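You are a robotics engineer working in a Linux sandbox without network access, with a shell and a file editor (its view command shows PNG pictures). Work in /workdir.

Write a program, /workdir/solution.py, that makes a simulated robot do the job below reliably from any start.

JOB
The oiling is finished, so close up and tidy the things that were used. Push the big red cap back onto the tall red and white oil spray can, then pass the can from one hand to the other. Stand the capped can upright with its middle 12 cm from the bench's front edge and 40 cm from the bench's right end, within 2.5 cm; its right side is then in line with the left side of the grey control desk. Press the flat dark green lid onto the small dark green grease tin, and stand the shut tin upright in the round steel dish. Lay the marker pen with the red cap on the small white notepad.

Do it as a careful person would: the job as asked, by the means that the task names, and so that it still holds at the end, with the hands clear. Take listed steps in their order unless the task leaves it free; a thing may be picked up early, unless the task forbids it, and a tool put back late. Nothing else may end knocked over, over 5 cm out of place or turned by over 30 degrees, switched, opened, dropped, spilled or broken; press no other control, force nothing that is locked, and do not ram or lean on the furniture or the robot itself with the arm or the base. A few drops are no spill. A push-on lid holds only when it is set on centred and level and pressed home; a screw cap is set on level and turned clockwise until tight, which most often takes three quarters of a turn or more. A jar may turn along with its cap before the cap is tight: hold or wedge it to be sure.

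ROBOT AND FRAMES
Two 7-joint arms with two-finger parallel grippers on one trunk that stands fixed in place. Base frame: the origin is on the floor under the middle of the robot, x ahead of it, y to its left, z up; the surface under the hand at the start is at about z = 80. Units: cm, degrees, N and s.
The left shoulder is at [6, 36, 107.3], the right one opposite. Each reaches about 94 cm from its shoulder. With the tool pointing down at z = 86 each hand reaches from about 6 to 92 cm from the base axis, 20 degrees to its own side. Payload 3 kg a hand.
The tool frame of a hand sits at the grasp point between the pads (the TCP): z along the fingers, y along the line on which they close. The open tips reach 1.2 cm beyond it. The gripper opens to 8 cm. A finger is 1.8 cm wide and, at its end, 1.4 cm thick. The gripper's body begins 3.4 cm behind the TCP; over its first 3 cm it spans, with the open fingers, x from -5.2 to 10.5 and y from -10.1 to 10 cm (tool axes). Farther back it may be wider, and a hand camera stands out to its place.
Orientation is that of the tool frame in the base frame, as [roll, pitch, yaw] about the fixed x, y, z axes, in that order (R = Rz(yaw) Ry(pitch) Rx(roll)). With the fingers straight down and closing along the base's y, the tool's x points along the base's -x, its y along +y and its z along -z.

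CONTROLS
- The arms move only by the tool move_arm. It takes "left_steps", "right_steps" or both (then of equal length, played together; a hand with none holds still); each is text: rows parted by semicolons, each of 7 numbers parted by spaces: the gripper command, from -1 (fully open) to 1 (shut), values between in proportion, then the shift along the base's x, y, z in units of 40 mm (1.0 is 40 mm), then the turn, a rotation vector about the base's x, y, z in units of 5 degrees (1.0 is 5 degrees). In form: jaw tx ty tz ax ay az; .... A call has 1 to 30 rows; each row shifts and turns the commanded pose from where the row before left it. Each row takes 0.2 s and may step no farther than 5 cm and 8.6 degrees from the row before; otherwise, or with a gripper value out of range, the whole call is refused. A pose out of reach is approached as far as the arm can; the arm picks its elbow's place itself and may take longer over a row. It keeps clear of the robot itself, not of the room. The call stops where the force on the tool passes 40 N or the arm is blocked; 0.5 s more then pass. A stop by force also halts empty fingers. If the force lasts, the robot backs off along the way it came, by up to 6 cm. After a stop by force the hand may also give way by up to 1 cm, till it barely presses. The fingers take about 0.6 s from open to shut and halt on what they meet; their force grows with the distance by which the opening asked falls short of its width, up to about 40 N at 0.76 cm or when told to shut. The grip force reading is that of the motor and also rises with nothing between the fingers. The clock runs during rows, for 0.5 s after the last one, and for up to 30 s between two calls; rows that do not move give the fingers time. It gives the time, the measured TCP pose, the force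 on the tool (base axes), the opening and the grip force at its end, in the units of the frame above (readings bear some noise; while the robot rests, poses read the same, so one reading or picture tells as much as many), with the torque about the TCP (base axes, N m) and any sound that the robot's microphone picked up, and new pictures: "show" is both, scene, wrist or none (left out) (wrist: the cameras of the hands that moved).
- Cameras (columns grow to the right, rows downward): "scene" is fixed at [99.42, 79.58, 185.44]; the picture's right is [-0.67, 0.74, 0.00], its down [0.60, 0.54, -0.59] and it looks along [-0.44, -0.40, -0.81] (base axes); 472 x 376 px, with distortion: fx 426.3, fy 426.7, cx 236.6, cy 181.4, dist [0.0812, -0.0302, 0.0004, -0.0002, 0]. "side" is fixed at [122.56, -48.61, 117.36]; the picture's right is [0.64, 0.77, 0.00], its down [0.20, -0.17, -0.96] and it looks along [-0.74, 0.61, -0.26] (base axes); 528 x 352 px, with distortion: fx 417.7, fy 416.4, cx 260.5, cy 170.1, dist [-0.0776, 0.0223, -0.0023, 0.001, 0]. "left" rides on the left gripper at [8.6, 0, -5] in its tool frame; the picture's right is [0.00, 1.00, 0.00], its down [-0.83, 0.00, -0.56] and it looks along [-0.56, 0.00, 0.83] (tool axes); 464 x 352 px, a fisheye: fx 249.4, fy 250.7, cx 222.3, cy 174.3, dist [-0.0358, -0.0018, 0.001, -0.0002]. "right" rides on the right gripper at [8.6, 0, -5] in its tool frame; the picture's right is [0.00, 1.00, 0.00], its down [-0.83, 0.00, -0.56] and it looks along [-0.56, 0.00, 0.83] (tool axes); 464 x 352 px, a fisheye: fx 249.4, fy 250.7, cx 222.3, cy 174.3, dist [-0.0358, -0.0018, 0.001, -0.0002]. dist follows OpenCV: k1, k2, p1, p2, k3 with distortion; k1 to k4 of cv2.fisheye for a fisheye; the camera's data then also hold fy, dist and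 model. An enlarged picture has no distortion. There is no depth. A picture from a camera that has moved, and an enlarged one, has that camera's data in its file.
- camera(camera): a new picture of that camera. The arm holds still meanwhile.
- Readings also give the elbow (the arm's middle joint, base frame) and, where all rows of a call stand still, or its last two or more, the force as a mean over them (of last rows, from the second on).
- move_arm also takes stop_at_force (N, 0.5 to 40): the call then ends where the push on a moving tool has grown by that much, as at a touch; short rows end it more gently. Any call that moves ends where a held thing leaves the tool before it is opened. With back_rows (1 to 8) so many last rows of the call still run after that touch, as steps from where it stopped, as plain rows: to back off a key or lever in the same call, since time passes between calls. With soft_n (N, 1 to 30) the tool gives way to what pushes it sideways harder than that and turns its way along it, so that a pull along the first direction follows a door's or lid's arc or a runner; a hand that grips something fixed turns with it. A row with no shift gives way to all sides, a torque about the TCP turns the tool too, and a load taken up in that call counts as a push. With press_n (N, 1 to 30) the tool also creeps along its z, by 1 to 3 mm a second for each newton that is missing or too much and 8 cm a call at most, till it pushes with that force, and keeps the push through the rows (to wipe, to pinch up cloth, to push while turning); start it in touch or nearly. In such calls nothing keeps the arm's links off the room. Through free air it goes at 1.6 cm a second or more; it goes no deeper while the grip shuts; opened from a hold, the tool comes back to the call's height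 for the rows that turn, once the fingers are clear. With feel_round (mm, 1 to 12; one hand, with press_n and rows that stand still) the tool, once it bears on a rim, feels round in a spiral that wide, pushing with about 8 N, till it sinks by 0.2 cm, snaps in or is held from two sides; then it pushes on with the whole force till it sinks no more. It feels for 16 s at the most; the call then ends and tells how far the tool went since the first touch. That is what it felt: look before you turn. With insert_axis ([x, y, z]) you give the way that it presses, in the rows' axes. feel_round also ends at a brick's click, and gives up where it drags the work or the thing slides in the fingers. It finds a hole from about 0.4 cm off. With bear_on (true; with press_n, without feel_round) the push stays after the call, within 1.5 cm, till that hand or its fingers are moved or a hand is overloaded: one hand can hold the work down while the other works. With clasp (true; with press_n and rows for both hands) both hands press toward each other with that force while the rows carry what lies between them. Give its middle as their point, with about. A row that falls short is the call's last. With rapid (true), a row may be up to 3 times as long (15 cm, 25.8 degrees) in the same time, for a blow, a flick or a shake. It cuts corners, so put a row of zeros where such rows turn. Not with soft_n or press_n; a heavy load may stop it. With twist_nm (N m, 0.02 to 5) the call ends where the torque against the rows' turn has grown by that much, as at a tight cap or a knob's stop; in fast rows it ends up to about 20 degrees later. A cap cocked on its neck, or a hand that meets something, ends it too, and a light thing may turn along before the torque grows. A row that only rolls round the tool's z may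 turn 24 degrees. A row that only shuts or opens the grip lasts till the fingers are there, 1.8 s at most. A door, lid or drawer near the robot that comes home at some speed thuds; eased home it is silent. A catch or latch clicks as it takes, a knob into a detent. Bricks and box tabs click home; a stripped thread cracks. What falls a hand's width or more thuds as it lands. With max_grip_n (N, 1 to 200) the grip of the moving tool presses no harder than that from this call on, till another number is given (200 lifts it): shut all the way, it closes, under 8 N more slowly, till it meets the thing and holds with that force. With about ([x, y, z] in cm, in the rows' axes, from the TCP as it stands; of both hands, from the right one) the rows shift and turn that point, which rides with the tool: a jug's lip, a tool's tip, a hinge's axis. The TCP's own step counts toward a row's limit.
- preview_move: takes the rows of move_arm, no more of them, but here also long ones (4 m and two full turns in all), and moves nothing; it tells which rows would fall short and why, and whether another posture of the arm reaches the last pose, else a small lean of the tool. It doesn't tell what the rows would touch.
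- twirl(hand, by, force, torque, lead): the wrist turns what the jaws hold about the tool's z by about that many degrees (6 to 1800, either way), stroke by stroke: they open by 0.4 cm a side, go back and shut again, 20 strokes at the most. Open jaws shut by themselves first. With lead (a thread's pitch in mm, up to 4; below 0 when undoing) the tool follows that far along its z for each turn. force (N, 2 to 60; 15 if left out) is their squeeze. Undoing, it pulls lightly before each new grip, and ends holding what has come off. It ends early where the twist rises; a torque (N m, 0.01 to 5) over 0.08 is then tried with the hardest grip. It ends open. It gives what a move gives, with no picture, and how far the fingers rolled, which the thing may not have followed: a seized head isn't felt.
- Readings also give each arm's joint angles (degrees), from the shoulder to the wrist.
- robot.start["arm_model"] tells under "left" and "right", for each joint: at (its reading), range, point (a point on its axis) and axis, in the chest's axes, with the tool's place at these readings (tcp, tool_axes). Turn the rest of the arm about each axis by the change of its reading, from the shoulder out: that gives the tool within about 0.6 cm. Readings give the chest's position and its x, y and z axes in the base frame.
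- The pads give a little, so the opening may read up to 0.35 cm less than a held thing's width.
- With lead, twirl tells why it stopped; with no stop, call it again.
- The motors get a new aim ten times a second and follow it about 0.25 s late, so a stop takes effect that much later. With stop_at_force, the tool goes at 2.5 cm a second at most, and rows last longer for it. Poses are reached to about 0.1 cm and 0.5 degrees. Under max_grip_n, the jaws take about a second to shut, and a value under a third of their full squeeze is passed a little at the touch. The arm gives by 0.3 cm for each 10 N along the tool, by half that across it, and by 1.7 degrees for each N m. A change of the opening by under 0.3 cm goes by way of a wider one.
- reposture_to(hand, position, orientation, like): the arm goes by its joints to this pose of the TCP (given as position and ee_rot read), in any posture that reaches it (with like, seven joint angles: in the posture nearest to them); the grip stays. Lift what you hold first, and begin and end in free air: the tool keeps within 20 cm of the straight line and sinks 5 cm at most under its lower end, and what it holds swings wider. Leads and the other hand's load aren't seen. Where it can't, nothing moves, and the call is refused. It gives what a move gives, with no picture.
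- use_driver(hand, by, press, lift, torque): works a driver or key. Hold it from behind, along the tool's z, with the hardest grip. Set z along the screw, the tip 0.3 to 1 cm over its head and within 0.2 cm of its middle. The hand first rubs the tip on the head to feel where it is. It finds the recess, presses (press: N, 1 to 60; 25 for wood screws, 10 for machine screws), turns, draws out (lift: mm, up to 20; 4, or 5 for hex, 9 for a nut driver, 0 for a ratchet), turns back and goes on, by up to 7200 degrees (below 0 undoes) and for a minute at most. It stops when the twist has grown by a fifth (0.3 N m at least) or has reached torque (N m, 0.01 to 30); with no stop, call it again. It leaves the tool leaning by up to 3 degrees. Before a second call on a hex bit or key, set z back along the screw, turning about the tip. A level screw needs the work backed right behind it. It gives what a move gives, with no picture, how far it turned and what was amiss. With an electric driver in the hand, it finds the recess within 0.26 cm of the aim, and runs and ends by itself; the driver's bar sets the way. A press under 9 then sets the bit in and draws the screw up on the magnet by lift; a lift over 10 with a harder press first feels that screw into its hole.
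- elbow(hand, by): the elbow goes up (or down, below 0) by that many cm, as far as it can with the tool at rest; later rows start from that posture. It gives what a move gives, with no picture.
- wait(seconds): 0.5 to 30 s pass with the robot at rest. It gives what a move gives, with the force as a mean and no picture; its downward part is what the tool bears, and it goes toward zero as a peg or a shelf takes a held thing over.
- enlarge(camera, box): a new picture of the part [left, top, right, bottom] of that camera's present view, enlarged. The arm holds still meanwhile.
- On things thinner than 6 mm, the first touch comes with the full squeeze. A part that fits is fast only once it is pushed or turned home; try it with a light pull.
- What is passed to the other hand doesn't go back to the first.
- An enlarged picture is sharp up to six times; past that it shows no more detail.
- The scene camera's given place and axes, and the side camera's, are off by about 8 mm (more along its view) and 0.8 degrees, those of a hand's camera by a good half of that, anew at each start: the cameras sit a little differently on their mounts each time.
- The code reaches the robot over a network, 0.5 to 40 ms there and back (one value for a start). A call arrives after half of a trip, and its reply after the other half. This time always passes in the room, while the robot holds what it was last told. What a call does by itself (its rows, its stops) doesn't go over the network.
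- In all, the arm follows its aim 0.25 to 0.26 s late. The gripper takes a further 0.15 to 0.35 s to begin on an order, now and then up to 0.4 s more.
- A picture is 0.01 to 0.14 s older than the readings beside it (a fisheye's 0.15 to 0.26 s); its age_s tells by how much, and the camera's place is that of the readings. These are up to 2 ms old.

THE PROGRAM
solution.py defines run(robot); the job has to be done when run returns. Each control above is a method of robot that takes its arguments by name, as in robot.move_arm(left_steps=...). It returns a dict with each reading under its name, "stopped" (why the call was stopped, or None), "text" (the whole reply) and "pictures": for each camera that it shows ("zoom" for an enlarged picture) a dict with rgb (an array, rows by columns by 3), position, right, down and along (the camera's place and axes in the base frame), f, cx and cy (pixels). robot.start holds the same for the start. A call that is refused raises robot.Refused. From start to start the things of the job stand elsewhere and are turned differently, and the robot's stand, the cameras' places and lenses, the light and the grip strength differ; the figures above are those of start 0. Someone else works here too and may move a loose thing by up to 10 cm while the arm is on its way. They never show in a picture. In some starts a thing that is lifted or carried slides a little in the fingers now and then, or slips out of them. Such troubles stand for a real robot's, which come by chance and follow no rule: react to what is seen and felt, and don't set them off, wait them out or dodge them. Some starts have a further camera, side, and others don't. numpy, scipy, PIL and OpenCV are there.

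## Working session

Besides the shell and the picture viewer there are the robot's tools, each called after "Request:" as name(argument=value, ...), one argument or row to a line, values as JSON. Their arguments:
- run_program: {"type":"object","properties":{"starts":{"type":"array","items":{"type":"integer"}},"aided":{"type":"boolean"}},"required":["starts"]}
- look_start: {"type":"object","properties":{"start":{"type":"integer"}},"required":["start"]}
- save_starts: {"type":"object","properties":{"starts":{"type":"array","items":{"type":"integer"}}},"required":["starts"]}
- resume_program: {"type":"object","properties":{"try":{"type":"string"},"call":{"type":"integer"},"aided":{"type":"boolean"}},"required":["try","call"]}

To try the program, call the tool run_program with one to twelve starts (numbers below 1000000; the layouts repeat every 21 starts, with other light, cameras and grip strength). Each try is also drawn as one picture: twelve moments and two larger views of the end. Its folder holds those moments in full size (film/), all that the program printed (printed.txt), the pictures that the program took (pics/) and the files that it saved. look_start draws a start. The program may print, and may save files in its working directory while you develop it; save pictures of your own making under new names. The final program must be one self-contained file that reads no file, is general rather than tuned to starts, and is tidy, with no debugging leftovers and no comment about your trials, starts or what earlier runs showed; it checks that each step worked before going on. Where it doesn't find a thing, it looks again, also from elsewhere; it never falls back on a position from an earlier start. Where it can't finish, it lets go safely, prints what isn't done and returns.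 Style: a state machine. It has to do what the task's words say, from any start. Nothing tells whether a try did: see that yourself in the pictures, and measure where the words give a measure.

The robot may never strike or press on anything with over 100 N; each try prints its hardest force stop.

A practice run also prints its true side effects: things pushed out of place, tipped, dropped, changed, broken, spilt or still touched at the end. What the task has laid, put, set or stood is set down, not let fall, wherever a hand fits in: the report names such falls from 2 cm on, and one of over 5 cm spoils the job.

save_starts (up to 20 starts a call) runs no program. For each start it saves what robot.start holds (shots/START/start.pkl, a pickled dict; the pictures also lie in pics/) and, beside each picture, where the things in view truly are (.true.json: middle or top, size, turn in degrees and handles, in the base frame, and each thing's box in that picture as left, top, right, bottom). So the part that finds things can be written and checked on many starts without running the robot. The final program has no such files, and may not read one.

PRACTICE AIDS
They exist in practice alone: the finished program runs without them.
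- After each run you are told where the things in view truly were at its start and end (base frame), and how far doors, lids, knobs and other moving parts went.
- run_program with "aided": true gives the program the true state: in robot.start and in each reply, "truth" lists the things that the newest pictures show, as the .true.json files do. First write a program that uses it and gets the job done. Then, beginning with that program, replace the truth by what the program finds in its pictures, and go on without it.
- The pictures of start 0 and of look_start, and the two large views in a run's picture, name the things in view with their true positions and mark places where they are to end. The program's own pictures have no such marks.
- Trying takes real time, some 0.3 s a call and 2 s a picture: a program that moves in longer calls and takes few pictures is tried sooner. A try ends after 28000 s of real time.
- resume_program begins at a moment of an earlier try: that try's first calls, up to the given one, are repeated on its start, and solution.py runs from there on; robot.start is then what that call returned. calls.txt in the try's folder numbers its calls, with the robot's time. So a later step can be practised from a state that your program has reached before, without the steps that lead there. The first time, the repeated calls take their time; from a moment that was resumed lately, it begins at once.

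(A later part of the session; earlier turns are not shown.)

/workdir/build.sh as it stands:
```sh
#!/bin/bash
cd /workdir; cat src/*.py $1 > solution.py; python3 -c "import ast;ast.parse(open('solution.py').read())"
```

```bash
cd /workdir && cat src/h_job.py; cat dev/hook.py; cat dev/tr.sh dev/sub.py
```

```text
# ------------------------------------------------------------------ the job

BASE_OF = {"cap": "can", "lid": "tin", "tin": "dish", "pen": "pad"}
SEAT_OF = {"cap": 13.05, "lid": 4.35, "tin": DISH_FLOOR, "pen": PAD_THICKNESS}      # over the base's foot
LEEWAY = {"can": 1.5, "tin": 2.5, "pen": 2.5}
MOST_SETBACKS = 10
MOST_REVIEWS = 3


class Job(Workplace):
    """A state machine: each state is a method that returns the next one."""

    def __init__(self, robot):
        super().__init__(robot)
        self.passed = False
        self.reviews = 0
        self.handy_at = dict.fromkeys(NAMES, NOWHERE)

    def run(self):
        state, setbacks = self.survey, 0
        while state:
            try:
                state = state()
            except (Setback, self.robot.Refused) as trouble:
                print(f"{state.__name__}: {trouble}")
                setbacks += 1
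                state = self.recover if setbacks <= MOST_SETBACKS else self.give_up

    # ---- what is to be done

    def target(self, name):
        """The thing as it is to end."""
        if name == "can":
            return Thing("capped can", *self.bench.to_base(*CAN_PLACE))
        base = self.things[BASE_OF[name]]
        return self.things[name].at(base.xy, yaw=base.yaw, floor=base.floor + SEAT_OF[name])

    def is_placed(self, name):
        if name not in self.things or BASE_OF.get(name, name) not in self.things:
            return False
        return self.things[name].gap(self.target(name).xy) < LEEWAY[name]

    def steps_left(self):
        steps = (("cap" not in self.loose, self.cap_can, "push the cap onto the can"),
                 (self.passed, self.pass_can, "pass the can to the other hand"),
                 (self.passed and self.is_placed("can"), self.stand_can, "stand the can in its place"),
                 ("lid" not in self.loose, self.shut_tin, "press the lid onto the tin"),
                 ("lid" not in self.loose and self.is_placed("tin"), self.stow_tin, "stand the tin in the dish"),
                 (self.is_placed("pen"), self.lay_pen, "lay the pen on the notepad"))
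        return [(state, words) for done, state, words in steps if not done]

    def plan(self, name, thing=None, solids=None):
        """The transfer that takes the thing to its target."""
        solids = solids or self.solids
        arms = {"cap": [self.left], "can": [self.right]}.get(name, self.arms)
        steepest = {"lid": 0, "cap": 8, "tin": 16}.get(name, 26)
        return plan_transfer(arms, thing or self.things[name], self.target(name), solids(name),
                             solids(name, BASE_OF.get(name)), steepest)

    def hemmed_in(self):
        """A thing still to be handled that has too little room where it is, with its rating; else None."""
        for name in ("tin", "lid", "pen"):
            if name not in self.loose or (name != "lid" and "lid" not in self.loose and self.is_placed(name)):
                continue
            thing = self.things[name]
            if thing.gap(self.handy_at[name]) > 1.5:
                rating = self.prospect(name, thing)
                if rating < GOOD_RATING:
                    return name, rating
                self.handy_at[name] = thing.xy
        return None

    # ---- states

    def survey(self):
        if not self.bench:
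            self.measure_bench()
        self.look_round()
        return self.decide

    def decide(self):
        steps = self.steps_left()
        if not steps:
            return self.review
        return self.make_room if self.hemmed_in() else steps[0][0]

    def make_room(self):
        """Moves aside a thing that the can, standing in its place, or something else would hem in."""
        name, rating = self.hemmed_in()

        def plan(spot):
            return plan_transfer(self.arms, self.things[name], spot, self.solids(name), None, 26)

        best, least = None, rating + 0.3
        on_the_spot = plan(self.things[name]).rating
        for spot in self.free_spots(name)[:60]:
            rating = self.prospect(name, spot)
            if rating > least and plan(spot).rating > max(LEAST_RATING, on_the_spot - 0.5):
                best, least = spot, rating
                if rating > GOOD_RATING + 0.3:
                    break
        if best:
            self.put(self.pick(name, lambda: plan(best)), best)
        self.handy_at[name] = self.things[name].xy
        return self.decide

    def cap_can(self):
        arm = self.pick("cap", lambda: self.plan("cap"))
        place = self.bring(arm, "cap", 4.5)
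        arm.move(raised(place, 3.3))
        arm.creep(raised(place, -0.3), 0.35, 3.0)
        if not self.press(arm, (10, 20, 30)):
            raise Setback("the cap did not snap onto the can")
        can = self.join("cap", arm, "capped can")
        arm.load = Load("can", can, arm.pose, arm.width)
        arm.move(raised(arm.pose, 2.0))
        return self.pass_can

    def pass_can(self):
        left, right = self.arms
        target = self.target("can")
        if not left.load:
            self.pick("can", lambda: plan_transfer([left], self.things["can"], target, self.solids("can"), None, 0))
        _, grip = plan_side_grip(right, target.xy, self.solids())
        lift, back = 2.0, np.r_[heading(grip[3]), 0, 0]
        self.travel(left, raised(left.load.pose_for(target, grip[3]), lift))
        right.opening = 8.0
        self.travel(right, raised(grip + 14 * back, lift + 4))
        right.move(raised(grip + 6 * back, lift))
        left.rest(1)
        if right.feel(-6 * back[:3], 5.0):
            raise Setback("the right hand met something on its way to the can")
        self.close(right, "can", left.load.carried(left.pose))
        self.let_go(left, 8.0)
        self.passed = True
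        left.move(raised(left.pose, 5.0))
        self.park(left)
        return self.stand_can

    def stand_can(self):
        arm = self.right
        if arm.load:
            self.lower(arm, BENCH)
            self.withdraw(arm)
        else:
            self.put(self.pick("can", lambda: self.plan("can")), self.target("can"))
        return self.decide

    def shut_tin(self):
        arm = self.pick("lid", lambda: self.plan("lid"))
        self.bring(arm, "lid", 3.0)
        for _ in range(4):
            if self.seat_lid(arm):
                break
        else:
            raise Setback("the lid did not snap onto the tin")
        tin = self.join("lid", arm, "shut tin")
        arm.load = Load("tin", tin, arm.pose, arm.width)
        self.set_down(arm, raised(arm.pose, -0.7), tin.floor)
        return self.decide

    def stow_tin(self):
        arm = self.pick("tin", lambda: self.plan("tin"))
        self.set_down(arm, self.bring(arm, "tin", 4.8), self.target("tin").floor)
        return self.decide

    def lay_pen(self):
        arm = self.pick("pen", lambda: self.plan("pen"))
        self.set_down(arm, self.bring(arm, "pen", 3.0), self.target("pen").floor)
        return self.decide

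    def review(self):
        """Looks whether all is as it should be."""
        self.look_round()
        self.reviews += 1
        if self.steps_left():
            return self.decide if self.reviews < MOST_REVIEWS else self.give_up
        return self.finish

    def finish(self):
        for arm in self.arms:
            self.park(arm)
        print("The job is done.")
        return None

    def recover(self):
        self.free_hands()
        return self.survey

    def give_up(self):
        try:
            self.free_hands()
        except (Setback, self.robot.Refused) as trouble:
            print(f"give_up: {trouble}")
        print("Not done: " + "; ".join(words for _, words in self.steps_left()))
        return None

    # ---- parts of states

    def prospect(self, name, thing):
        """How well the thing could be handled there, once the can stands in its place."""
        can = self.target("can")

        def solids(*without):
            return self.solids("can", "cap", *without) + [can.solid()]

        rating = self.plan(name, thing, solids).rating
        if not self.passed:
            rating = min(rating, plan_side_grip(self.right, can.xy, [thing.solid()])[0],
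                         can.solid().distance(thing.footprint()).min() - 1.0)
        if thing.kind == "tin":
            lid = Thing("lid", thing.x, thing.y, floor=thing.floor + SEAT_OF["lid"])
            rating = min(rating, plan_transfer(self.arms, lid, lid, solids("tin", "lid"), None, 0).rating)
        return rating

    def free_spots(self, name):
        """The thing at places where it is well apart from all else, the handiest first."""
        thing, can = self.things[name], self.target("can")
        solids = [replace(solid, wall=0.0) for solid in self.solids(name)] + [can.solid()]
        spots = [thing.at(self.bench.to_base(depth, length), yaw=self.bench.yaw + yaw, floor=BENCH)
                 for depth in np.arange(5.0, 25.0, 3.0) for length in np.arange(8.0, 98.0, 3.0)
                 for yaw in ((0, 90) if thing.lying else (0,))]
        spots = [spot for spot in spots if self.bench.to_bench(spot.footprint())[0].min() > 2.5
                 and min(solid.distance(spot.footprint()).min() for solid in solids) > 3.0]
        return sorted(spots, key=lambda spot: spot.gap(thing.xy) + 4 * max(0.0, 18 - spot.gap(can.xy)))

    def bring(self, arm, name, height):
        """Carries the thing to that height over its base; returns the pose that puts it there."""
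        for _ in range(4):
            place = plan_place(arm, self.target(name), self.solids(BASE_OF[name]))
            self.travel(arm, raised(place, height))
            if self.look_again(arm, BASE_OF[name]) < 1.0:
                return arm.load.pose_for(self.target(name), place[3])
        raise Setback(f"the {BASE_OF[name]} does not keep still")

    def press(self, arm, forces):
        """Presses down ever harder; tells whether something snapped home."""
        for force in forces:
            if "snap" in str(arm.rest(8, press_n=force, insert_axis=[0, 0, -1]).get("heard")):
                return True
        return False

    def seat_lid(self, arm):
        """Centres the lid over the tin by sight and presses it on; tells whether it snapped home."""
        tin = self.things["tin"]
        rim = tin.floor + tin.height
        place = arm.load.pose_for(replace(tin, floor=rim), arm.pose[3])
        arm.move(raised(place, 1.0))
        offset = find_lid_offset(self.picture(arm, CLOSE_BOX), arm.load.carried(arm.pose), tin)
        if offset is not None:
            place[:2] = arm.position[:2] + offset
        arm.creep(raised(place, -0.9), 0.16, 2.5)
        touch = arm.pose
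        if self.press(arm, (6, 12)) or (arm.position[2] < place[2] - 0.3 and self.press(arm, (20, 30))):
            return True
        arm.load = replace(arm.load, thing=replace(arm.load.carried(touch), floor=rim), pose=touch)
        arm.move(raised(touch, 2.2))
        self.look_again(arm, "tin")
        return False

    def join(self, name, arm, kind):
        """Notes that the cap or lid in the hand has become part of its base; returns the two as one thing."""
        base = self.things[BASE_OF[name]].at(arm.load.carried(arm.pose).xy, kind=kind)
        self.loose.remove(name)
        del self.things[name]
        self.things[BASE_OF[name]] = base
        return base

    def withdraw(self, arm):
        """Draws the open hand back along its fingers, then up."""
        back = np.r_[-arm.axes[:, 2], 0, 0]
        away = raised(arm.pose, 0.5) + 7 * back
        arm.move(away, pace=1.5)
        if arm.pose[4] > 45:
            arm.move(raised(away + 8 * back, 14))

    def free_hands(self):
        """Sets down what the hands hold and draws them clear."""
        for arm in sorted(self.arms, key=lambda arm: bool(arm.load)):
            arm.rest(1)
            arm.aim = arm.position, arm.axes
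            if arm.load and arm.pose[4] < 45:
                arm.move(raised(arm.pose, 3.5))
                self.put(arm, self.things[arm.load.name])
            elif arm.load:
                self.lower(arm, BENCH)
                self.withdraw(arm)
            elif arm.position[2] < BENCH + 21:
                arm.set_opening(min(8.0, max(arm.opening, arm.width + 1.2)))
                self.withdraw(arm)


def run(robot):
    Job(robot).run()


# ======================= development only =======================
import pickle,sys,traceback,time
TN={'penetrating oil can':'can','lid':'cap','grease tin':'tin','grease tin lid':'lid','marker pen':'pen','pad of test records':'pad','steel parts dish':'dish','front of the bench':'bench'}
LOG=[]; TRUTH={}; CALLS=[]
def where():
    f=sys._getframe(2); names=[]
    while f and len(names)<6:
        if f.f_code.co_name not in('play','run','rest','picture','look','<lambda>','<module>'): names.append(f.f_code.co_name)
        if f.f_code.co_name=='run': break
        f=f.f_back
    return '/'.join(names[::-1])
class Spy:
    def __init__(s,r): s.r=r; s.start=r.start; s.Refused=r.Refused; s.last=r.start; s.n=0; s.note(r.start); s.job=None
    def note(s,rep):
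        s.seen={TN[t['name']]:t for t in rep.get('truth') or [] if t['name'] in TN}; TRUTH.update(s.seen)
    def move_arm(s,**k):
        rep=s.r.move_arm(**k); s.last=rep; s.n+=1
        h='left' if 'left_steps' in k else 'right'
        opt={a:b for a,b in k.items() if 'steps' not in a and a!='insert_axis'}
        CALLS.append('%d t%.1f %s %s n%d %s -> %s %s w%.2f F%s T%s j%s %s %s'%(s.n,rep['t'],where(),h[0],k[h+'_steps'].count(';')+1,opt or '',rep[h+'_position'],rep[h+'_ee_rot'],rep[h+'_gripper_width'],rep.get(h+'_mean force',rep[h+'_wrist_force']),rep[h+'_wrist_torque'],np.round(rep[h+'_joint angles']).astype(int).tolist(),str(rep['stopped'] or '').replace('the force on the tool changed by as much as was asked','touch').split('; the commanded')[0],{a:b for a,b in rep.items() if a not in s.start and 'mean' not in a and a not in('truth','stops so far') and 'joints allow' not in a and 'stopped in' not in a} or ''))
        return rep
    def enlarge(s,**k):
        rep=s.r.enlarge(**k); s.note(rep); s.n+=1
        p=dict(rep['pictures']['zoom']); p['rgb']=cv2.imencode('.png',p['rgb'])[1]
        arm=getattr(s.job,k['camera']); held=arm.load and arm.load.carried(arm.pose)
        LOG.append(dict(n=s.n,tag=where(),cam=k['camera'],box=k['box'],pic=p,truth=s.seen,shift=arm.camera_shift,held=held and held.__dict__,things={n:t.__dict__ for n,t in s.job.things.items()},bench=s.job.bench and s.job.bench.__dict__,last={a:b for a,b in s.last.items() if a not in('pictures','truth','text')}))
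        CALLS.append('%d pic %s %s'%(s.n,k['camera'],where()))
        if held and arm.load.name in s.seen:
            t=s.seen[arm.load.name]; d=np.array([*(np.array(t['centre'][:2])-held.xy),t['foot_top_z'][0]-held.floor])
            CALLS[-1]+=' held err %s tilt %s'%(d.round(2),t['tilt'])
            if 'lid'==arm.load.name and 'tin' in s.seen: CALLS[-1]+=' true off %s'%(np.array(s.seen['tin']['centre'])-t['centre'])[:2].round(2)
        return rep
def dump():
    pickle.dump(LOG,open('log.pkl','wb')); open('trace.txt','w').write('\n'.join(CALLS))
_flo=find_lid_offset
def find_lid_offset(*a):
    r=_flo(*a); CALLS.append(CALLS[-1].split()[0]+'   offset %s'%(None if r is None else r.round(2))); return r
class DevJob(Job):
    def recognise(s,views,sought):
        missing=super().recognise(views,sought); out=[]
        for n in s.things:
            if n in TRUTH and not any(a.load and a.load.name==n for a in s.arms):
                t=TRUTH[n]; d=s.things[n].xy-t['centre'][:2]
                if n in sought or np.hypot(*d)>1: out.append('%s %s%s'%(n,d.round(2),' tilt %s'%t['tilt'] if t['tilt']>8 else ''))
                if np.hypot(*d)>1 and n in s.robot.seen: print('   off',s.robot.n,n,d.round(1),t['centre'],t['tilt'])
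        CALLS.append('%d   seen %s missing %s'%(s.robot.n,', '.join(out),missing))
        return missing
    def recover(s):
        print('   at call',s.robot.n); return super().recover()
def run(robot):
    try:
        spy=Spy(robot); j=spy.job=DevJob(spy); j.run()
        if j.bench and 'bench' in TRUTH: CALLS.append('999 bench err %s'%np.round([j.bench.x-TRUTH['bench']['top'][0]+14.2,j.bench.y-TRUTH['bench']['top'][1]+80,j.bench.yaw],2))
    finally: dump()
#!/bin/bash
# tr.sh run from to [width] [grep]
awk -v a=$2 -v b=$3 '$1>=a && $1<=b' /workdir/runs/$1/trace.txt | grep -E "${5:-.}" | sed -E 's/ j\[[^]]*\]//; s/ T\[[^]]*\]//; s/stopped in row ([0-9]+) \((left|right) hand\):/@\1/; s/.stop_at_force./saf/' | cut -c1-${4:-220}
def sub(f,a,b):
    f='/workdir/'+f; s=open(f).read(); assert s.count(a)>=1,(f,a); open(f,'w').write(s.replace(a,b))
def between(f,a,b,new):
    f='/workdir/'+f; s=open(f).read(); i=s.index(a); j=s.index(b,i) if b else len(s); open(f,'w').write(s[:i]+new+s[j:])
```

```bash
cd /workdir && sed -i '/^from scipy.optimize import least_squares$/d' src/a_head.py && grep -n least_squares src/*.py; ./build.sh && wc -l solution.py && ls runs
```

```text
1399 solution.py
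003_start0
004_start0
005_start0
005_start105
005_start21
005_start42
005_start63
005_start84
006_start1
006_start11
006_start12
006_start8
007_start0
007_start29
007_start3
007_start5
007_start8
007_start9
008_start0
009_start1
009_start10
009_start2
009_start3
009_start4
009_start5
009_start6
009_start7
009_start8
009_start9
010_start0
010_start8
011_start0
011_start1
011_start2
011_start3
011_start4
011_start5
011_start6
011_start7
011_start8
012_start0
```

Request:
run_program(
  starts=[13,14,15],
)

```text
start 13: the program ran to its end; ended at 288 s after 163 calls; force stops 0; side effects: none; picture: runs/013_start13/film.png
truly, at the start (base frame, cm): penetrating oil can middle [70.5, 14.3, 88.1], turned 140.0 degrees; front of the bench top [58.2, 30.0, 80.0], turned -90.0 degrees; grease tin middle [55.9, -0.7, 82.5], turned -100.0 degrees; parts dish top [52.3, 14.3, 81.4], turned 148.0 degrees; marker pen middle [68.0, -26.0, 80.9], turned -90.0 degrees; pad of test records middle [52.1, -23.8, 80.4], turned -160.0 degrees; lid middle [65.0, 30.0, 82.3], turned -90.0 degrees; steel parts dish middle [52.3, 14.3, 82.1], turned 148.0 degrees; end cap middle [81.5, -25.6, 82.9], turned -50.0 degrees; end cap middle [81.7, -30.7, 82.9], turned -10.0 degrees; grease tin lid middle [67.0, -12.0, 80.5], turned -90.0 degrees; end cap middle [81.7, -20.7, 82.9], turned -90.0 degrees; tray of finished cylinders middle [79.2, -25.5, 80.6], turned -90.0 degrees; finished cylinder middle [81.5, -25.6, 81.5], turned -50.0 degrees; finished cylinder middle [81.7, -30.7, 81.5], turned -10.0 degrees; finished cylinder middle [81.7, -20.7, 81.5], turned -90.0 degrees
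truly, at the end (base frame, cm): penetrating oil can middle [56.3, -10.1, 88.1], turned 65.0 degrees; front of the bench top [58.2, 30.0, 80.0], turned -90.0 degrees; grease tin middle [52.2, 14.2, 83.9], turned -40.0 degrees; parts dish top [52.3, 14.3, 81.4], turned 148.0 degrees; marker pen middle [52.1, -23.7, 81.7], turned -160.0 degrees; pad of test records middle [52.2, -23.8, 80.4], turned -160.0 degrees; grease tin lid middle [52.2, 14.2, 86.2], turned -46.0 degrees; lid middle [56.3, -10.1, 95.3], turned -166.0 degrees; steel parts dish middle [52.3, 14.3, 82.1], turned 148.0 degrees
truly, parts that move: spring feeder slide slides from 0 (shut) to 66 (open) mm: 0 at the start, 0 to 0 on the way, 0 at the end
The job is done.

start 14: the program ran to its end; ended at 331 s after 185 calls; force stops 0; side effects: none; picture: runs/013_start14/film.png
truly, at the start (base frame, cm): penetrating oil can middle [66.2, 28.0, 88.1], turned -90.0 degrees; front of the bench top [58.2, 40.0, 80.0], turned -90.0 degrees; grease tin middle [63.6, 5.4, 82.5], turned -56.0 degrees; parts dish top [52.9, 25.9, 81.4], turned 175.0 degrees; marker pen middle [68.0, -16.0, 80.9], turned -90.0 degrees; pad of test records middle [50.2, -15.2, 80.4], turned -60.0 degrees; steel parts dish middle [52.9, 25.9, 82.1], turned 175.0 degrees; grease tin lid middle [67.0, -2.0, 80.5], turned -90.0 degrees; end cap middle [81.7, -20.7, 82.9], turned -10.0 degrees; end cap middle [81.5, -15.6, 82.9], turned -50.0 degrees; end cap middle [81.7, -10.7, 82.9], turned -90.0 degrees; tray of finished cylinders middle [79.2, -15.5, 80.6], turned -90.0 degrees; finished cylinder middle [81.7, -20.7, 81.5], turned -10.0 degrees; finished cylinder middle [81.5, -15.6, 81.5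], turned -50.0 degrees; finished cylinder middle [81.7, -10.7, 81.5], turned -90.0 degrees; reject tray middle [79.2, -32.0, 80.6], turned -90.0 degrees
truly, at the end (base frame, cm): penetrating oil can middle [56.4, -0.2, 88.1], turned -150.0 degrees; front of the bench top [58.2, 40.0, 80.0], turned -90.0 degrees; grease tin middle [53.0, 26.0, 83.9], turned -87.0 degrees; parts dish top [52.9, 25.9, 81.4], turned 175.0 degrees; marker pen middle [50.0, -15.3, 81.7], turned -60.0 degrees; pad of test records middle [50.2, -15.2, 80.4], turned -60.0 degrees; grease tin lid middle [53.0, 26.0, 86.2], turned -92.0 degrees; steel parts dish middle [52.9, 25.9, 82.1], turned 175.0 degrees
truly, parts that move: spring feeder slide slides from 0 (shut) to 66 (open) mm: 0 at the start, 0 to 0 on the way, 0 at the end; upper coils slides from 0 (shut) to 8 (open) mm: 0 at the start, 0 to 0 on the way, 0 at the end
The job is done.

start 15: the program ran to its end; ended at 299 s after 167 calls; force stops 0; side effects: none; picture: runs/013_start15/film.png
truly, at the start (base frame, cm): penetrating oil can middle [74.9, 20.6, 88.1], turned 24.0 degrees; front of the bench top [63.2, 35.0, 80.0], turned -90.0 degrees; grease tin middle [74.3, 11.4, 82.5], turned 172.0 degrees; parts dish top [61.2, 12.0, 81.4], turned -90.0 degrees; marker pen middle [70.3, -21.1, 80.9], turned -74.0 degrees; pad of test records middle [55.8, -20.6, 80.4], turned -3.0 degrees; lid middle [70.0, 35.0, 82.3], turned -90.0 degrees; steel parts dish middle [61.2, 12.0, 82.1], turned -90.0 degrees; grease tin lid middle [72.0, -7.0, 80.5], turned -90.0 degrees; end cap middle [86.7, -15.7, 82.9], turned -90.0 degrees; end cap middle [86.5, -20.6, 82.9], turned -50.0 degrees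; tray of finished cylinders middle [84.2, -20.5, 80.6], turned -90.0 degrees; finished cylinder middle [86.7, -15.7, 81.5], turned -90.0 degrees; end cap middle [86.7, -25.7, 82.9], turned -10.0 degrees; upper coils middle [97.0, 21.3, 92.9], slid to 0.0 (shut 0.0, open 0.8); finished cylinder middle [86.5, -20.6, 81.5], turned -50.0 degrees
truly, at the end (base frame, cm): penetrating oil can middle [61.2, -5.0, 88.1], turned -21.0 degrees; front of the bench top [63.2, 35.0, 80.0], turned -90.0 degrees; grease tin middle [61.2, 12.0, 83.9], turned 172.0 degrees; parts dish top [61.2, 12.0, 81.4], turned -90.0 degrees; marker pen middle [55.6, -20.5, 81.7], turned 177.0 degrees; pad of test records middle [55.8, -20.6, 80.4], turned -3.0 degrees
truly, parts that move: upper coils slides from 0 (shut) to 8 (open) mm: 0 at the start, 0 to 0 on the way, 0 at the end; spring feeder slide slides from 0 (shut) to 66 (open) mm: 0 at the start, 0 to 0 on the way, 0 at the end
The job is done.
```

View /workdir/runs/013_start14/film.png

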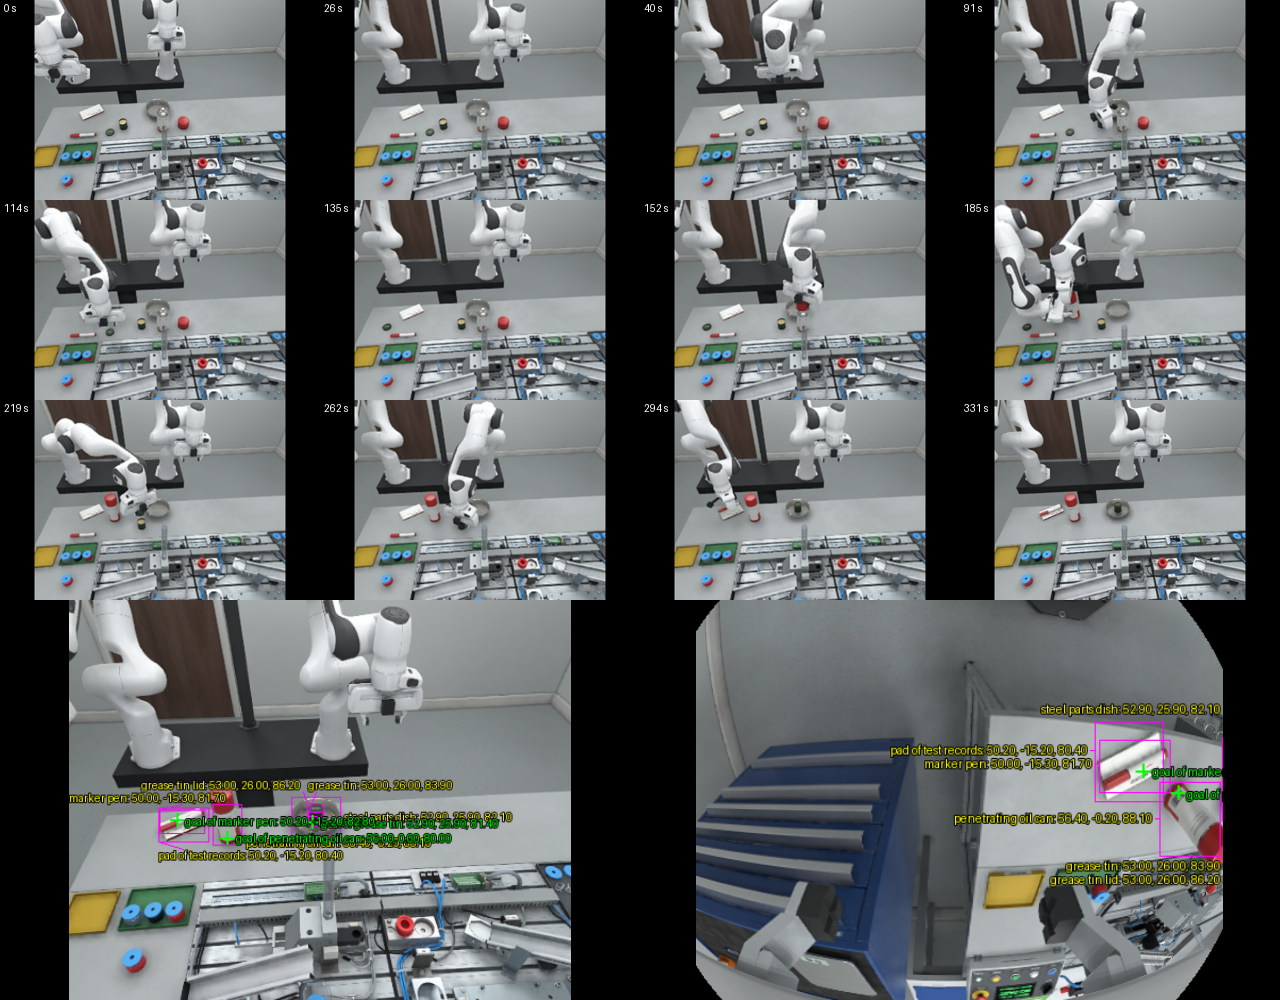

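```bash
cd /workdir && cp solution.py dev/old/solution_013.py && cp -r src dev/old/src2 && dev/tr.sh 011_start8 150 260 260 | head -70; cat dev/exp1.py | head -60
```

```text
150 t291.7 survey/look_round/travel/park/move r n12  -> [41.8, -45.72, 109.91] [179.8, -0.3, -179.9] w7.96 F[0.4, -0.7, 0.5]  
151 t295.8 survey/look_round/travel/move l n17  -> [65.75, 2.91, 113.97] [180.0, -25.9, -150.1] w8.01 F[0.16, -0.22, 0.49]  
152 t296.5 survey/look_round/travel/move l n1  -> [65.66, 3.22, 113.23] [180.0, -25.9, -150.2] w8.01 F[-0.3, -0.4, -0.4]  
153 t297.2 survey/look_round l n1  -> [65.67, 3.21, 113.23] [180.0, -25.8, -150.2] w8.01 F[0.03, 0.07, 0.19]  
154 pic left survey/look_round
155 t300.1 survey/look_round/travel/move l n11  -> [53.57, 25.28, 113.22] [-179.7, -26.2, 179.8] w8.01 F[-0.34, 0.74, 0.0]  
156 t300.8 survey/look_round l n1  -> [53.59, 25.25, 113.21] [-179.7, -26.2, 179.8] w8.01 F[-0.02, -0.19, 0.18]  
157 pic left survey/look_round
158 t303.9 survey/look_round/travel/move l n12  -> [59.24, 53.35, 113.07] [-179.9, -26.1, 179.8] w8.01 F[-0.11, 0.43, 0.2]  
159 t304.6 survey/look_round l n1  -> [59.24, 53.32, 113.07] [-179.9, -26.1, 179.7] w8.01 F[0.46, -0.1, -0.55]  
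160 pic left survey/look_round
160   seen tin [ 3.39 28.29] missing ['tin']
161 t311.0 recover/recover/free_hands l n1  -> [59.24, 53.33, 113.07] [-179.9, -26.1, 179.7] w8.01 F[0.19, -0.28, 0.24]  
162 t311.8 recover/recover/free_hands r n1  -> [41.83, -45.74, 109.92] [179.8, -0.2, -179.9] w7.96 F[0.06, -0.29, 0.04]  
163 t314.2 survey/look_round/travel/park/move l n9  -> [41.79, 45.67, 110.07] [179.8, 0.1, -179.8] w8.01 F[-0.2, -0.4, 0.9]  
164 t316.8 survey/look_round/travel/move r n10  -> [59.85, -30.94, 113.73] [-179.7, -25.8, 179.8] w7.96 F[0.47, 0.78, 0.19]  
165 t317.5 survey/look_round/travel/move r n1  -> [59.79, -30.64, 113.23] [179.8, -26.1, -179.9] w7.96 F[0.6, -0.1, 0.3]  
166 t318.3 survey/look_round r n1  -> [59.78, -30.64, 113.18] [179.9, -26.1, -179.9] w7.96 F[0.08, 0.15, 0.08]  
167 pic right survey/look_round
168 t321.2 survey/look_round/travel/move r n11  -> [59.82, -6.82, 112.99] [179.9, -26.1, -179.9] w7.96 F[0.07, 0.39, -0.07]  
169 t321.9 survey/look_round r n1  -> [59.82, -6.84, 113.0] [179.9, -26.1, -179.9] w7.96 F[-0.11, -0.14, 0.25]  
170 pic right survey/look_round
171 t325.6 survey/look_round/travel/park/move r n15  -> [42.0, -45.82, 109.63] [-179.9, -0.3, -179.9] w7.96 F[-0.1, -0.2, 0.4]  
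172 t326.3 survey/look_round/travel/park/move r n1  -> [42.01, -45.97, 109.93] [179.9, 0.1, -179.9] w7.96 F[-0.4, 0.3, 0.5]  
173 t329.7 survey/look_round/travel/move l n14  -> [63.43, 13.78, 113.18] [-179.9, -25.8, -179.8] w8.01 F[-0.09, -0.17, 0.01]  
174 t330.4 survey/look_round/travel/move l n1  -> [63.63, 13.25, 113.36] [179.7, -26.0, 179.8] w8.01 F[0.1, -0.5, -0.2]  
175 t331.1 survey/look_round l n1  -> [63.66, 13.24, 113.33] [179.6, -26.0, 179.8] w8.01 F[0.0, 0.18, 0.03]  
176 pic left survey/look_round
177 t334.1 survey/look_round/travel/move l n11  -> [63.69, 37.03, 113.25] [179.6, -26.0, 179.8] w8.01 F[0.2, 0.3, -0.1]  
178 t334.8 survey/look_round/travel/move l n1  -> [63.53, 37.34, 113.36] [-179.6, -26.2, -180.0] w8.01 F[-0.5, -0.2, -0.6]  
179 t335.5 survey/look_round l n1  -> [63.54, 37.4, 113.32] [-179.6, -26.2, -180.0] w8.01 F[-0.01, -0.1, 0.04]  
180 pic left survey/look_round
180   seen dish [-0.03 -0.29], pad [0.15 0.24], can [0.19 0.07], tin [ 3.39 28.29], pen [-0.03  0.05] missing ['tin']
181 t343.5 survey/look_round/travel/park/move l n10  -> [42.18, 46.04, 110.41] [-179.6, -0.1, 180.0] w8.01 F[0.7, 0.3, 0.2]  
182 t344.2 survey/look_round/travel/park/move l n1  -> [41.91, 45.9, 109.92] [-180.0, -0.1, -179.9] w8.01 F[0.4, 0.2, -0.1]  
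183 t347.3 survey/look_round/travel/move r n12  -> [53.6, -18.79, 113.57] [-180.0, -25.9, -179.9] w7.96 F[-0.44, 0.76, 0.34]  
184 t348.0 survey/look_round r n1  -> [53.6, -18.81, 113.58] [-180.0, -25.9, -179.9] w7.96 F[-0.13, 0.1, 0.25]  
185 pic right survey/look_round
186 t351.1 survey/look_round/travel/park/move r n12  -> [42.02, -46.21, 110.15] [179.9, 0.2, -180.0] w7.96 F[-0.5, -0.2, 0.5]  
187 t355.1 survey/look_round/travel/move l n17  -> [65.32, 3.17, 113.01] [179.9, -25.9, -149.8] w8.01 F[0.34, -0.41, 0.29]  
188 t355.8 survey/look_round/travel/move l n1  -> [65.68, 3.1, 113.21] [179.9, -26.0, -149.9] w8.01 F[0.6, -0.1, 0.2]  
189 t356.5 survey/look_round l n1  -> [65.69, 3.12, 113.21] [179.9, -25.9, -149.9] w8.01 F[0.05, 0.04, 0.1]  
190 pic left survey/look_round
191 t359.4 survey/look_round/travel/move l n11  -> [53.45, 25.1, 112.97] [-180.0, -26.0, -179.9] w8.01 F[-0.15, 0.56, -0.48]  
192 t360.1 survey/look_round/travel/move l n1  -> [53.64, 25.36, 113.35] [-180.0, -26.0, -179.9] w8.01 F[0.1, 0.4, 0.2]  
193 t360.9 survey/look_round l n1  -> [53.64, 25.38, 113.32] [-180.0, -26.0, -179.9] w8.01 F[-0.06, -0.04, 0.22]  
194 pic left survey/look_round
195 t363.9 survey/look_round/travel/move l n12  -> [59.48, 53.64, 113.42] [-180.0, -26.0, -179.9] w8.01 F[-0.3, -0.3, -0.2]  
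196 t364.6 survey/look_round l n1  -> [59.48, 53.63, 113.42] [-180.0, -26.0, -179.9] w8.01 F[0.11, 0.04, -0.04]  
197 pic left survey/look_round
197   seen tin [ 3.39 28.29] missing ['tin']
198 t370.8 recover/recover/free_hands l n1  -> [59.48, 53.63, 113.42] [-180.0, -26.0, -179.9] w8.01 F[-0.24, -0.18, -0.11]  
199 t371.5 recover/recover/free_hands r n1  -> [42.13, -46.15, 110.13] [-180.0, 0.2, -180.0] w7.96 F[0.35, -0.22, -0.33]  
200 t374.0 survey/look_round/travel/park/move l n9  -> [42.06, 46.08, 110.07] [-180.0, -0.3, 179.8] w8.01 F[-0.3, -0.1, 0.0]  
201 t376.6 survey/look_round/travel/move r n10  -> [59.92, -30.31, 113.17] [180.0, -25.8, 179.8] w7.96 F[0.41, 0.23, 0.2]  
202 t377.3 survey/look_round r n1  -> [59.91, -30.33, 113.17] [180.0, -25.8, 179.8] w7.96 F[-0.02, 0.19, -0.29]  
203 pic right survey/look_round
204 t380.0 survey/look_round/travel/move r n10  -> [59.77, -6.55, 112.95] [179.9, -26.1, 179.9] w7.96 F[-0.02, 0.49, 0.21]  
205 t380.7 survey/look_round r n1  -> [59.78, -6.58, 112.95] [179.9, -26.1, 179.9] w7.96 F[0.01, 0.02, -0.16]  
206 pic right survey/look_round
207 t384.4 survey/look_round/travel/park/move r n15  -> [41.76, -45.73, 109.9] [179.9, -0.3, 179.8] w7.96 F[-0.4, 0.4, -0.7]  
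208 t387.8 survey/look_round/travel/move l n14  -> [63.86, 13.29, 113.49] [179.8, -26.1, 180.0] w8.01 F[0.05, -0.62, 0.69]  
209 t388.5 survey/look_round l n1  -> [63.86, 13.31, 113.48] [179.8, -26.1, 180.0] w8.01 F[-0.25, 0.27, -0.11]  
210 pic left survey/look_round
211 t391.4 survey/look_round/travel/move l n11  -> [63.56, 37.24, 113.17] [179.8, -26.2, 180.0] w8.01 F[-0.2, -0.4, 0.5]  
212 t392.1 survey/look_round l n1  -> [63.55, 37.22, 113.19] [179.8, -26.1, 180.0] w8.01 F[0.27, 0.06, 0.17]  
213 pic left survey/look_round
213   seen dish [-0.01 -0.28], pad [0.22 0.17], can [0.19 0.1 ], tin [ 3.39 28.29], pen [-0.03  0.05] missing ['tin']
214 t400.5 survey/look_round/travel/park/move l n10  -> [42.2, 45.9, 110.09] [179.8, 0.0, 179.7] w8.01 F[-0.3, 0.4, -0.5]  
215 t403.5 survey/look_round/travel/move r n12  -> [53.54, -18.2, 113.25] [-180.0, -25.9, 179.8] w7.96 F[0.06, 0.56, 0.39]  


def run(robot):
    j=Job(robot); j.bench=Bench(44,-45,0); rng=np.random.default_rng(0)
    np.set_printoptions(precision=2,suppress=True,linewidth=200)
    R={}
    for arm,y0 in((j.right,-18),(j.left,50)):
      for k in range(6):
        goal=np.array([rng.uniform(55,66),y0+rng.uniform(-4,4),88+rng.uniform(0,2),rng.uniform(-40,40),0])
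        for m in 'ABCDE':
            a=raised(goal,3)+np.r_[rng.normal(0,2,2),0,0,0]
            j.travel(arm,a) if m=='A' else arm.move(a)
            arm.play([np.r_[rng.normal(0,.15,2),0,0,0,0]]); arm.aim=(arm.aim[0]+np.r_[rng.normal(0,.15,2),0],arm.aim[1])
            top={'A':.75,'B':.9,'C':.9,'D':.9,'E':1.5}[m]
            arm.move(raised(goal,top)); H=[]
            if m=='A':
                for _ in range(4):
                    e=arm.error(goal)
                    if np.hypot(*e[:2])<.06: break
                    arm.play([np.r_[.8*e[:2],0,0,0,0]])
                arm.feel(-.75*UP,3,pace=.12)
            if m in'BDE':
                for _ in range(6):
                    e=arm.error(goal); H.append(np.hypot(*e[:2]))
                    arm.play([np.r_[{'B':.5,'D':.8,'E':.7}[m]*e[:2],-top/6,0,0,0]])
            if m=='C':
                w=np.array([[0,0,0],[.5,.5,0],[0,0,0]]); 
                def wig(d):
                    P=np.array([[0,0],[.45,.45],[-.35,-.35],[.25,.25],[-.15,-.15],[.08,.08],[0,0]]); S=np.diff(P,axis=0)
                    rows=np.zeros((12,6)); rows[::2,:2]=S; rows[0,:2]+=d; arm.play(rows)
                wig(0)
                for _ in range(2):
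                    e=arm.error(goal); H.append(np.hypot(*e[:2]))
                    wig(e[:2])
                H.append(np.hypot(*arm.error(goal)[:2]))
                arm.feel(-.9*UP,3,pace=.12)
            e=np.hypot(*arm.error(goal)[:2]); R.setdefault(m,[]).append((H+[e]))
    for m in R: print(m,'mean by step',np.mean(R[m],0),'final',np.sort(np.array(R[m])[:,-1]))
```

```bash
cd /workdir && grep -h "held err" runs/01[01]*/trace.txt | awk '{ $1=""; print }' | cut -c1-130 | head -70; grep -H -E "slip|left the|leaves" runs/*/printed.txt | cut -c1-200
```

```text
 pic left cap_can/bring/look_again held err [ 0.08 -0.01 0.02] tilt 0
 pic right shut_tin/bring/look_again held err [-0.06 0.04 -0.03] tilt 0 true off [0.1 0.3]
 pic right shut_tin/seat_lid held err [-0.13 -0.04 -0.05] tilt 0 true off [0. 0.3]
 pic right shut_tin/seat_lid held err [-0.06 0.06 -0.04] tilt 0 true off [0. 0.]
 pic left stow_tin/bring/look_again held err [0.12 0.03 0.01] tilt 0
 pic left cap_can/bring/look_again held err [-0.03 0.04 0.06] tilt 0
 pic right shut_tin/bring/look_again held err [-0.17 0. -0.03] tilt 0 true off [0. 0.1]
 pic right shut_tin/seat_lid held err [-0.14 0.05 -0.02] tilt 0 true off [0.2 0.1]
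 pic right shut_tin/seat_lid held err [-0.15 0.06 -0.07] tilt 0 true off [ 0.1 -0.1]
 pic right shut_tin/seat_lid held err [-0.09 0.01 -0.09] tilt 0 true off [-0.1 0. ]
 pic left stow_tin/bring/look_again held err [ 0.09 -0.04 -0.04] tilt 0
 pic right lay_pen/bring/look_again held err [-0.12 0.07 -0.11] tilt 2
 pic right lay_pen/bring/look_again/view_from_above held err [-0.1 0.09 -0.1 ] tilt 2
 pic left cap_can/bring/look_again held err [ 0.02 0.01 -0.05] tilt 1
 pic right shut_tin/bring/look_again held err [-0.01 0.04 0.01] tilt 0 true off [0.4 0.4]
 pic right shut_tin/seat_lid held err [-0.02 0.04 0.01] tilt 0 true off [0.1 0.4]
 pic right shut_tin/seat_lid held err [-0.05 -0.04 0. ] tilt 0 true off [0. 0.]
 pic right shut_tin/seat_lid/look_again held err [-0. 0.01 -0.04] tilt 0 true off [-0.1 -0.3]
 pic right shut_tin/seat_lid held err [-0.04 0.03 -0.1 ] tilt 0 true off [-0.1 0.1]
 pic right shut_tin/seat_lid held err [-0.04 0.03 -0.1 ] tilt 0 true off [-0.1 0.1]
 pic right shut_tin/seat_lid held err [-0.05 -0.03 -0. ] tilt 0 true off [-0.1 0. ]
 pic right shut_tin/seat_lid/look_again held err [-0.1 0.06 -0.18] tilt 5 true off [0. 0.]
 pic right shut_tin/seat_lid held err [-0.08 0.05 -0.23] tilt 5 true off [0.1 0.1]
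 pic right shut_tin/seat_lid held err [-0.05 0. -0.23] tilt 5 true off [0.2 0. ]
 pic left stow_tin/bring/look_again held err [ 0.19 -0.05 0. ] tilt 0
 pic right lay_pen/bring/look_again held err [ 0.07 -0.3 0. ] tilt 3
 pic left cap_can/bring/look_again held err [ 0.09 -0.1 -0.07] tilt 0
 pic left shut_tin/bring/look_again held err [0. 0. 0.11] tilt 0 true off [0. 0.]
 pic left shut_tin/seat_lid held err [0.03 0.04 0.08] tilt 0 true off [-0.1 -0.1]
 pic left shut_tin/seat_lid held err [-0.04 -0.03 0.05] tilt 0 true off [0.1 0. ]
 pic left shut_tin/seat_lid held err [-0.04 -0.02 0.04] tilt 0 true off [0.1 0. ]
 pic left shut_tin/seat_lid held err [-0.04 -0.03 0.04] tilt 0 true off [0.1 0. ]
 pic left shut_tin/seat_lid held err [-0.01 0.03 0.08] tilt 0 true off [0. 0.]
 pic left stow_tin/bring/look_again held err [-0.02 -0.05 0.04] tilt 0
 pic right lay_pen/bring/look_again held err [-0.16 0.07 -0.12] tilt 3
 pic right lay_pen/bring/look_again held err [-0.1 0.11 0.02] tilt 1
 pic left cap_can/bring/look_again held err [-0. -0.03 -0.03] tilt 0
 pic right shut_tin/bring/look_again held err [-0.09 -0. 0.02] tilt 0 true off [-0.2 0.3]
 pic right shut_tin/seat_lid held err [-0.06 0.01 -0.03] tilt 0 true off [0.1 0.1]
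 pic right shut_tin/seat_lid held err [-0.09 -0. -0.02] tilt 0 true off [0. 0.1]
 pic right shut_tin/seat_lid held err [-0.08 0.06 -0.01] tilt 0 true off [ 0. -0.1]
 pic right shut_tin/seat_lid/look_again held err [-0.05 -0. -0.04] tilt 1 true off [-0.1 0. ]
 pic right shut_tin/seat_lid held err [-0.06 0.03 -0.05] tilt 1 true off [ 0.1 -0.1]
 pic right shut_tin/seat_lid held err [-0.01 -0. -0.04] tilt 1 true off [0. 0.]
 pic left stow_tin/bring/look_again held err [ 0.02 0.03 -0.01] tilt 0
 pic right lay_pen/bring/look_again held err [-0.05 -0.13 -0.01] tilt 0
 pic left cap_can/bring/look_again held err [-0.03 0.01 -0.03] tilt 0
 pic left shut_tin/bring/look_again held err [-0.13 -0.01 0.04] tilt 0 true off [0.5 0. ]
 pic left shut_tin/seat_lid held err [-0.07 -0. 0.01] tilt 0 true off [0.3 0. ]
 pic left shut_tin/seat_lid held err [-0.12 0.03 -0.01] tilt 0 true off [0.1 0. ]
 pic left shut_tin/seat_lid held err [-0.11 -0. -0.01] tilt 0 true off [0. 0.]
 pic left stow_tin/bring/look_again held err [ 0.14 0.01 -0.06] tilt 0
 pic right lay_pen/bring/look_again held err [-0.17 0.04 -0.02] tilt 2
 pic left cap_can/bring/look_again held err [-0.08 0.03 0.04] tilt 0
 pic left shut_tin/bring/look_again held err [-0.09 0.06 0.01] tilt 0 true off [-0.1 0. ]
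 pic left shut_tin/seat_lid held err [-0.09 0.02 -0.02] tilt 0 true off [-0.1 0.2]
 pic left shut_tin/seat_lid held err [-0.09 0.02 -0.02] tilt 0 true off [-0.1 0.2]
 pic left shut_tin/seat_lid held err [-0.06 0.05 0. ] tilt 0 true off [0. 0.]
 pic left stow_tin/bring/look_again held err [-0.06 0.02 0. ] tilt 0
 pic right lay_pen/bring/look_again held err [-0.16 -0.11 0.01] tilt 1
 pic left cap_can/bring/look_again held err [-0.08 0.03 0.01] tilt 1
 pic left shut_tin/bring/look_again held err [-0.15 0.03 -0.05] tilt 1 true off [0.2 0.2]
 pic left shut_tin/seat_lid held err [-0.11 0.01 -0.02] tilt 1 true off [0.3 0.2]
 pic left shut_tin/seat_lid held err [-0.11 0.06 -0.02] tilt 1 true off [0.1 0.1]
 pic left shut_tin/seat_lid held err [-0.1 -0. -0. ] tilt 1 true off [0. 0.1]
 pic left shut_tin/seat_lid held err [-0.06 0.02 -0.02] tilt 1 true off [0. 0.]
 pic left stow_tin/bring/look_again held err [-0.04 0.01 -0.01] tilt 0
 pic right lay_pen/bring/look_again held err [ 0.2 -0.05 -0.03] tilt 1
 pic left cap_can/bring/look_again held err [-0.06 0.01 0.05] tilt 0
 pic right shut_tin/bring/look_again held err [ 0.01 -0.04 -0.01] tilt 0 true off [-0.1 -0.1]
runs/009_start2/printed.txt:lay_pen: the pen slipped out of the right hand
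runs/009_start3/printed.txt:make_room: the lid slipped out of the left hand
runs/009_start7/printed.txt:make_room: the lid slipped out of the left hand
runs/010_start8/printed.txt:cap_can: the cap slipped out of the left hand
runs/010_start8/printed.txt:recover: the pen slipped out of the right hand
runs/011_start8/printed.txt:stow_tin: the tin slipped out of the left hand
```

```bash
cd /workdir && grep -H -E "no longer|left the|came out|slip|lost" runs/0*/trace.txt | sed -E 's/ j\[[^]]*\]//; s/ T\[[^]]*\]//' | cut -c1-330 | head -20
```

```text
runs/009_start2/trace.txt:97 t188.3 right n11 {} -> [64.44, -16.61, 89.38] [-179.6, 0.3, -110.2] w0.00 F[-1.95, -0.36, -0.26] stopped in row 11 (right hand): the held thing left the tool; the commanded pose is now the measured one {'stopped in row 11 (right hand)': 'the held thing left the tool; the commanded pose is now the mea
runs/009_start3/trace.txt:22 t50.4 left n27 {} -> [63.89, 6.14, 83.32] [180.0, 0.3, 135.0] w0.03 F[0.1, -0.5, -0.5] stopped in row 27 (left hand): the held thing left the tool; the commanded pose is now the measured one {'stopped in row 27 (left hand)': 'the held thing left the tool; the commanded pose is now the measured one'}
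runs/009_start7/trace.txt:23 t53.5 left n30 {} -> [72.21, -7.08, 96.99] [179.9, -8.2, 44.8] w0.00 F[0.4, -0.2, 0.6] stopped in row 9 (left hand): the held thing left the tool; the commanded pose is now the measured one {'stopped in row 9 (left hand)': 'the held thing left the tool; the commanded pose is now the measured one'}
runs/010_start8/trace.txt:57 t121.6 cap_can/bring/travel/move l n18  -> [70.6, 19.15, 103.11] [-179.9, -0.1, 164.6] w0.01 F[0.7, 0.5, -0.5] stopped in row 18 (left hand): the held thing left the tool {'heard': 'thud'}
runs/010_start8/trace.txt:182 t333.7 recover/recover/free_hands/put/travel/move r n27  -> [65.2, -19.51, 115.22] [-179.9, -8.3, 170.1] w0.01 F[0.3, 0.0, -0.7] stopped in row 15 (right hand): the held thing left the tool {'heard': 'thud'}
runs/011_start8/trace.txt:126 t250.4 stow_tin/bring/travel/move l n18  -> [60.57, 13.36, 91.76] [179.9, 0.3, 170.8] w0.00 F[-1.3, -0.6, -0.2] stopped in row 14 (left hand): the held thing left the tool {'heard': 'pop'}
```

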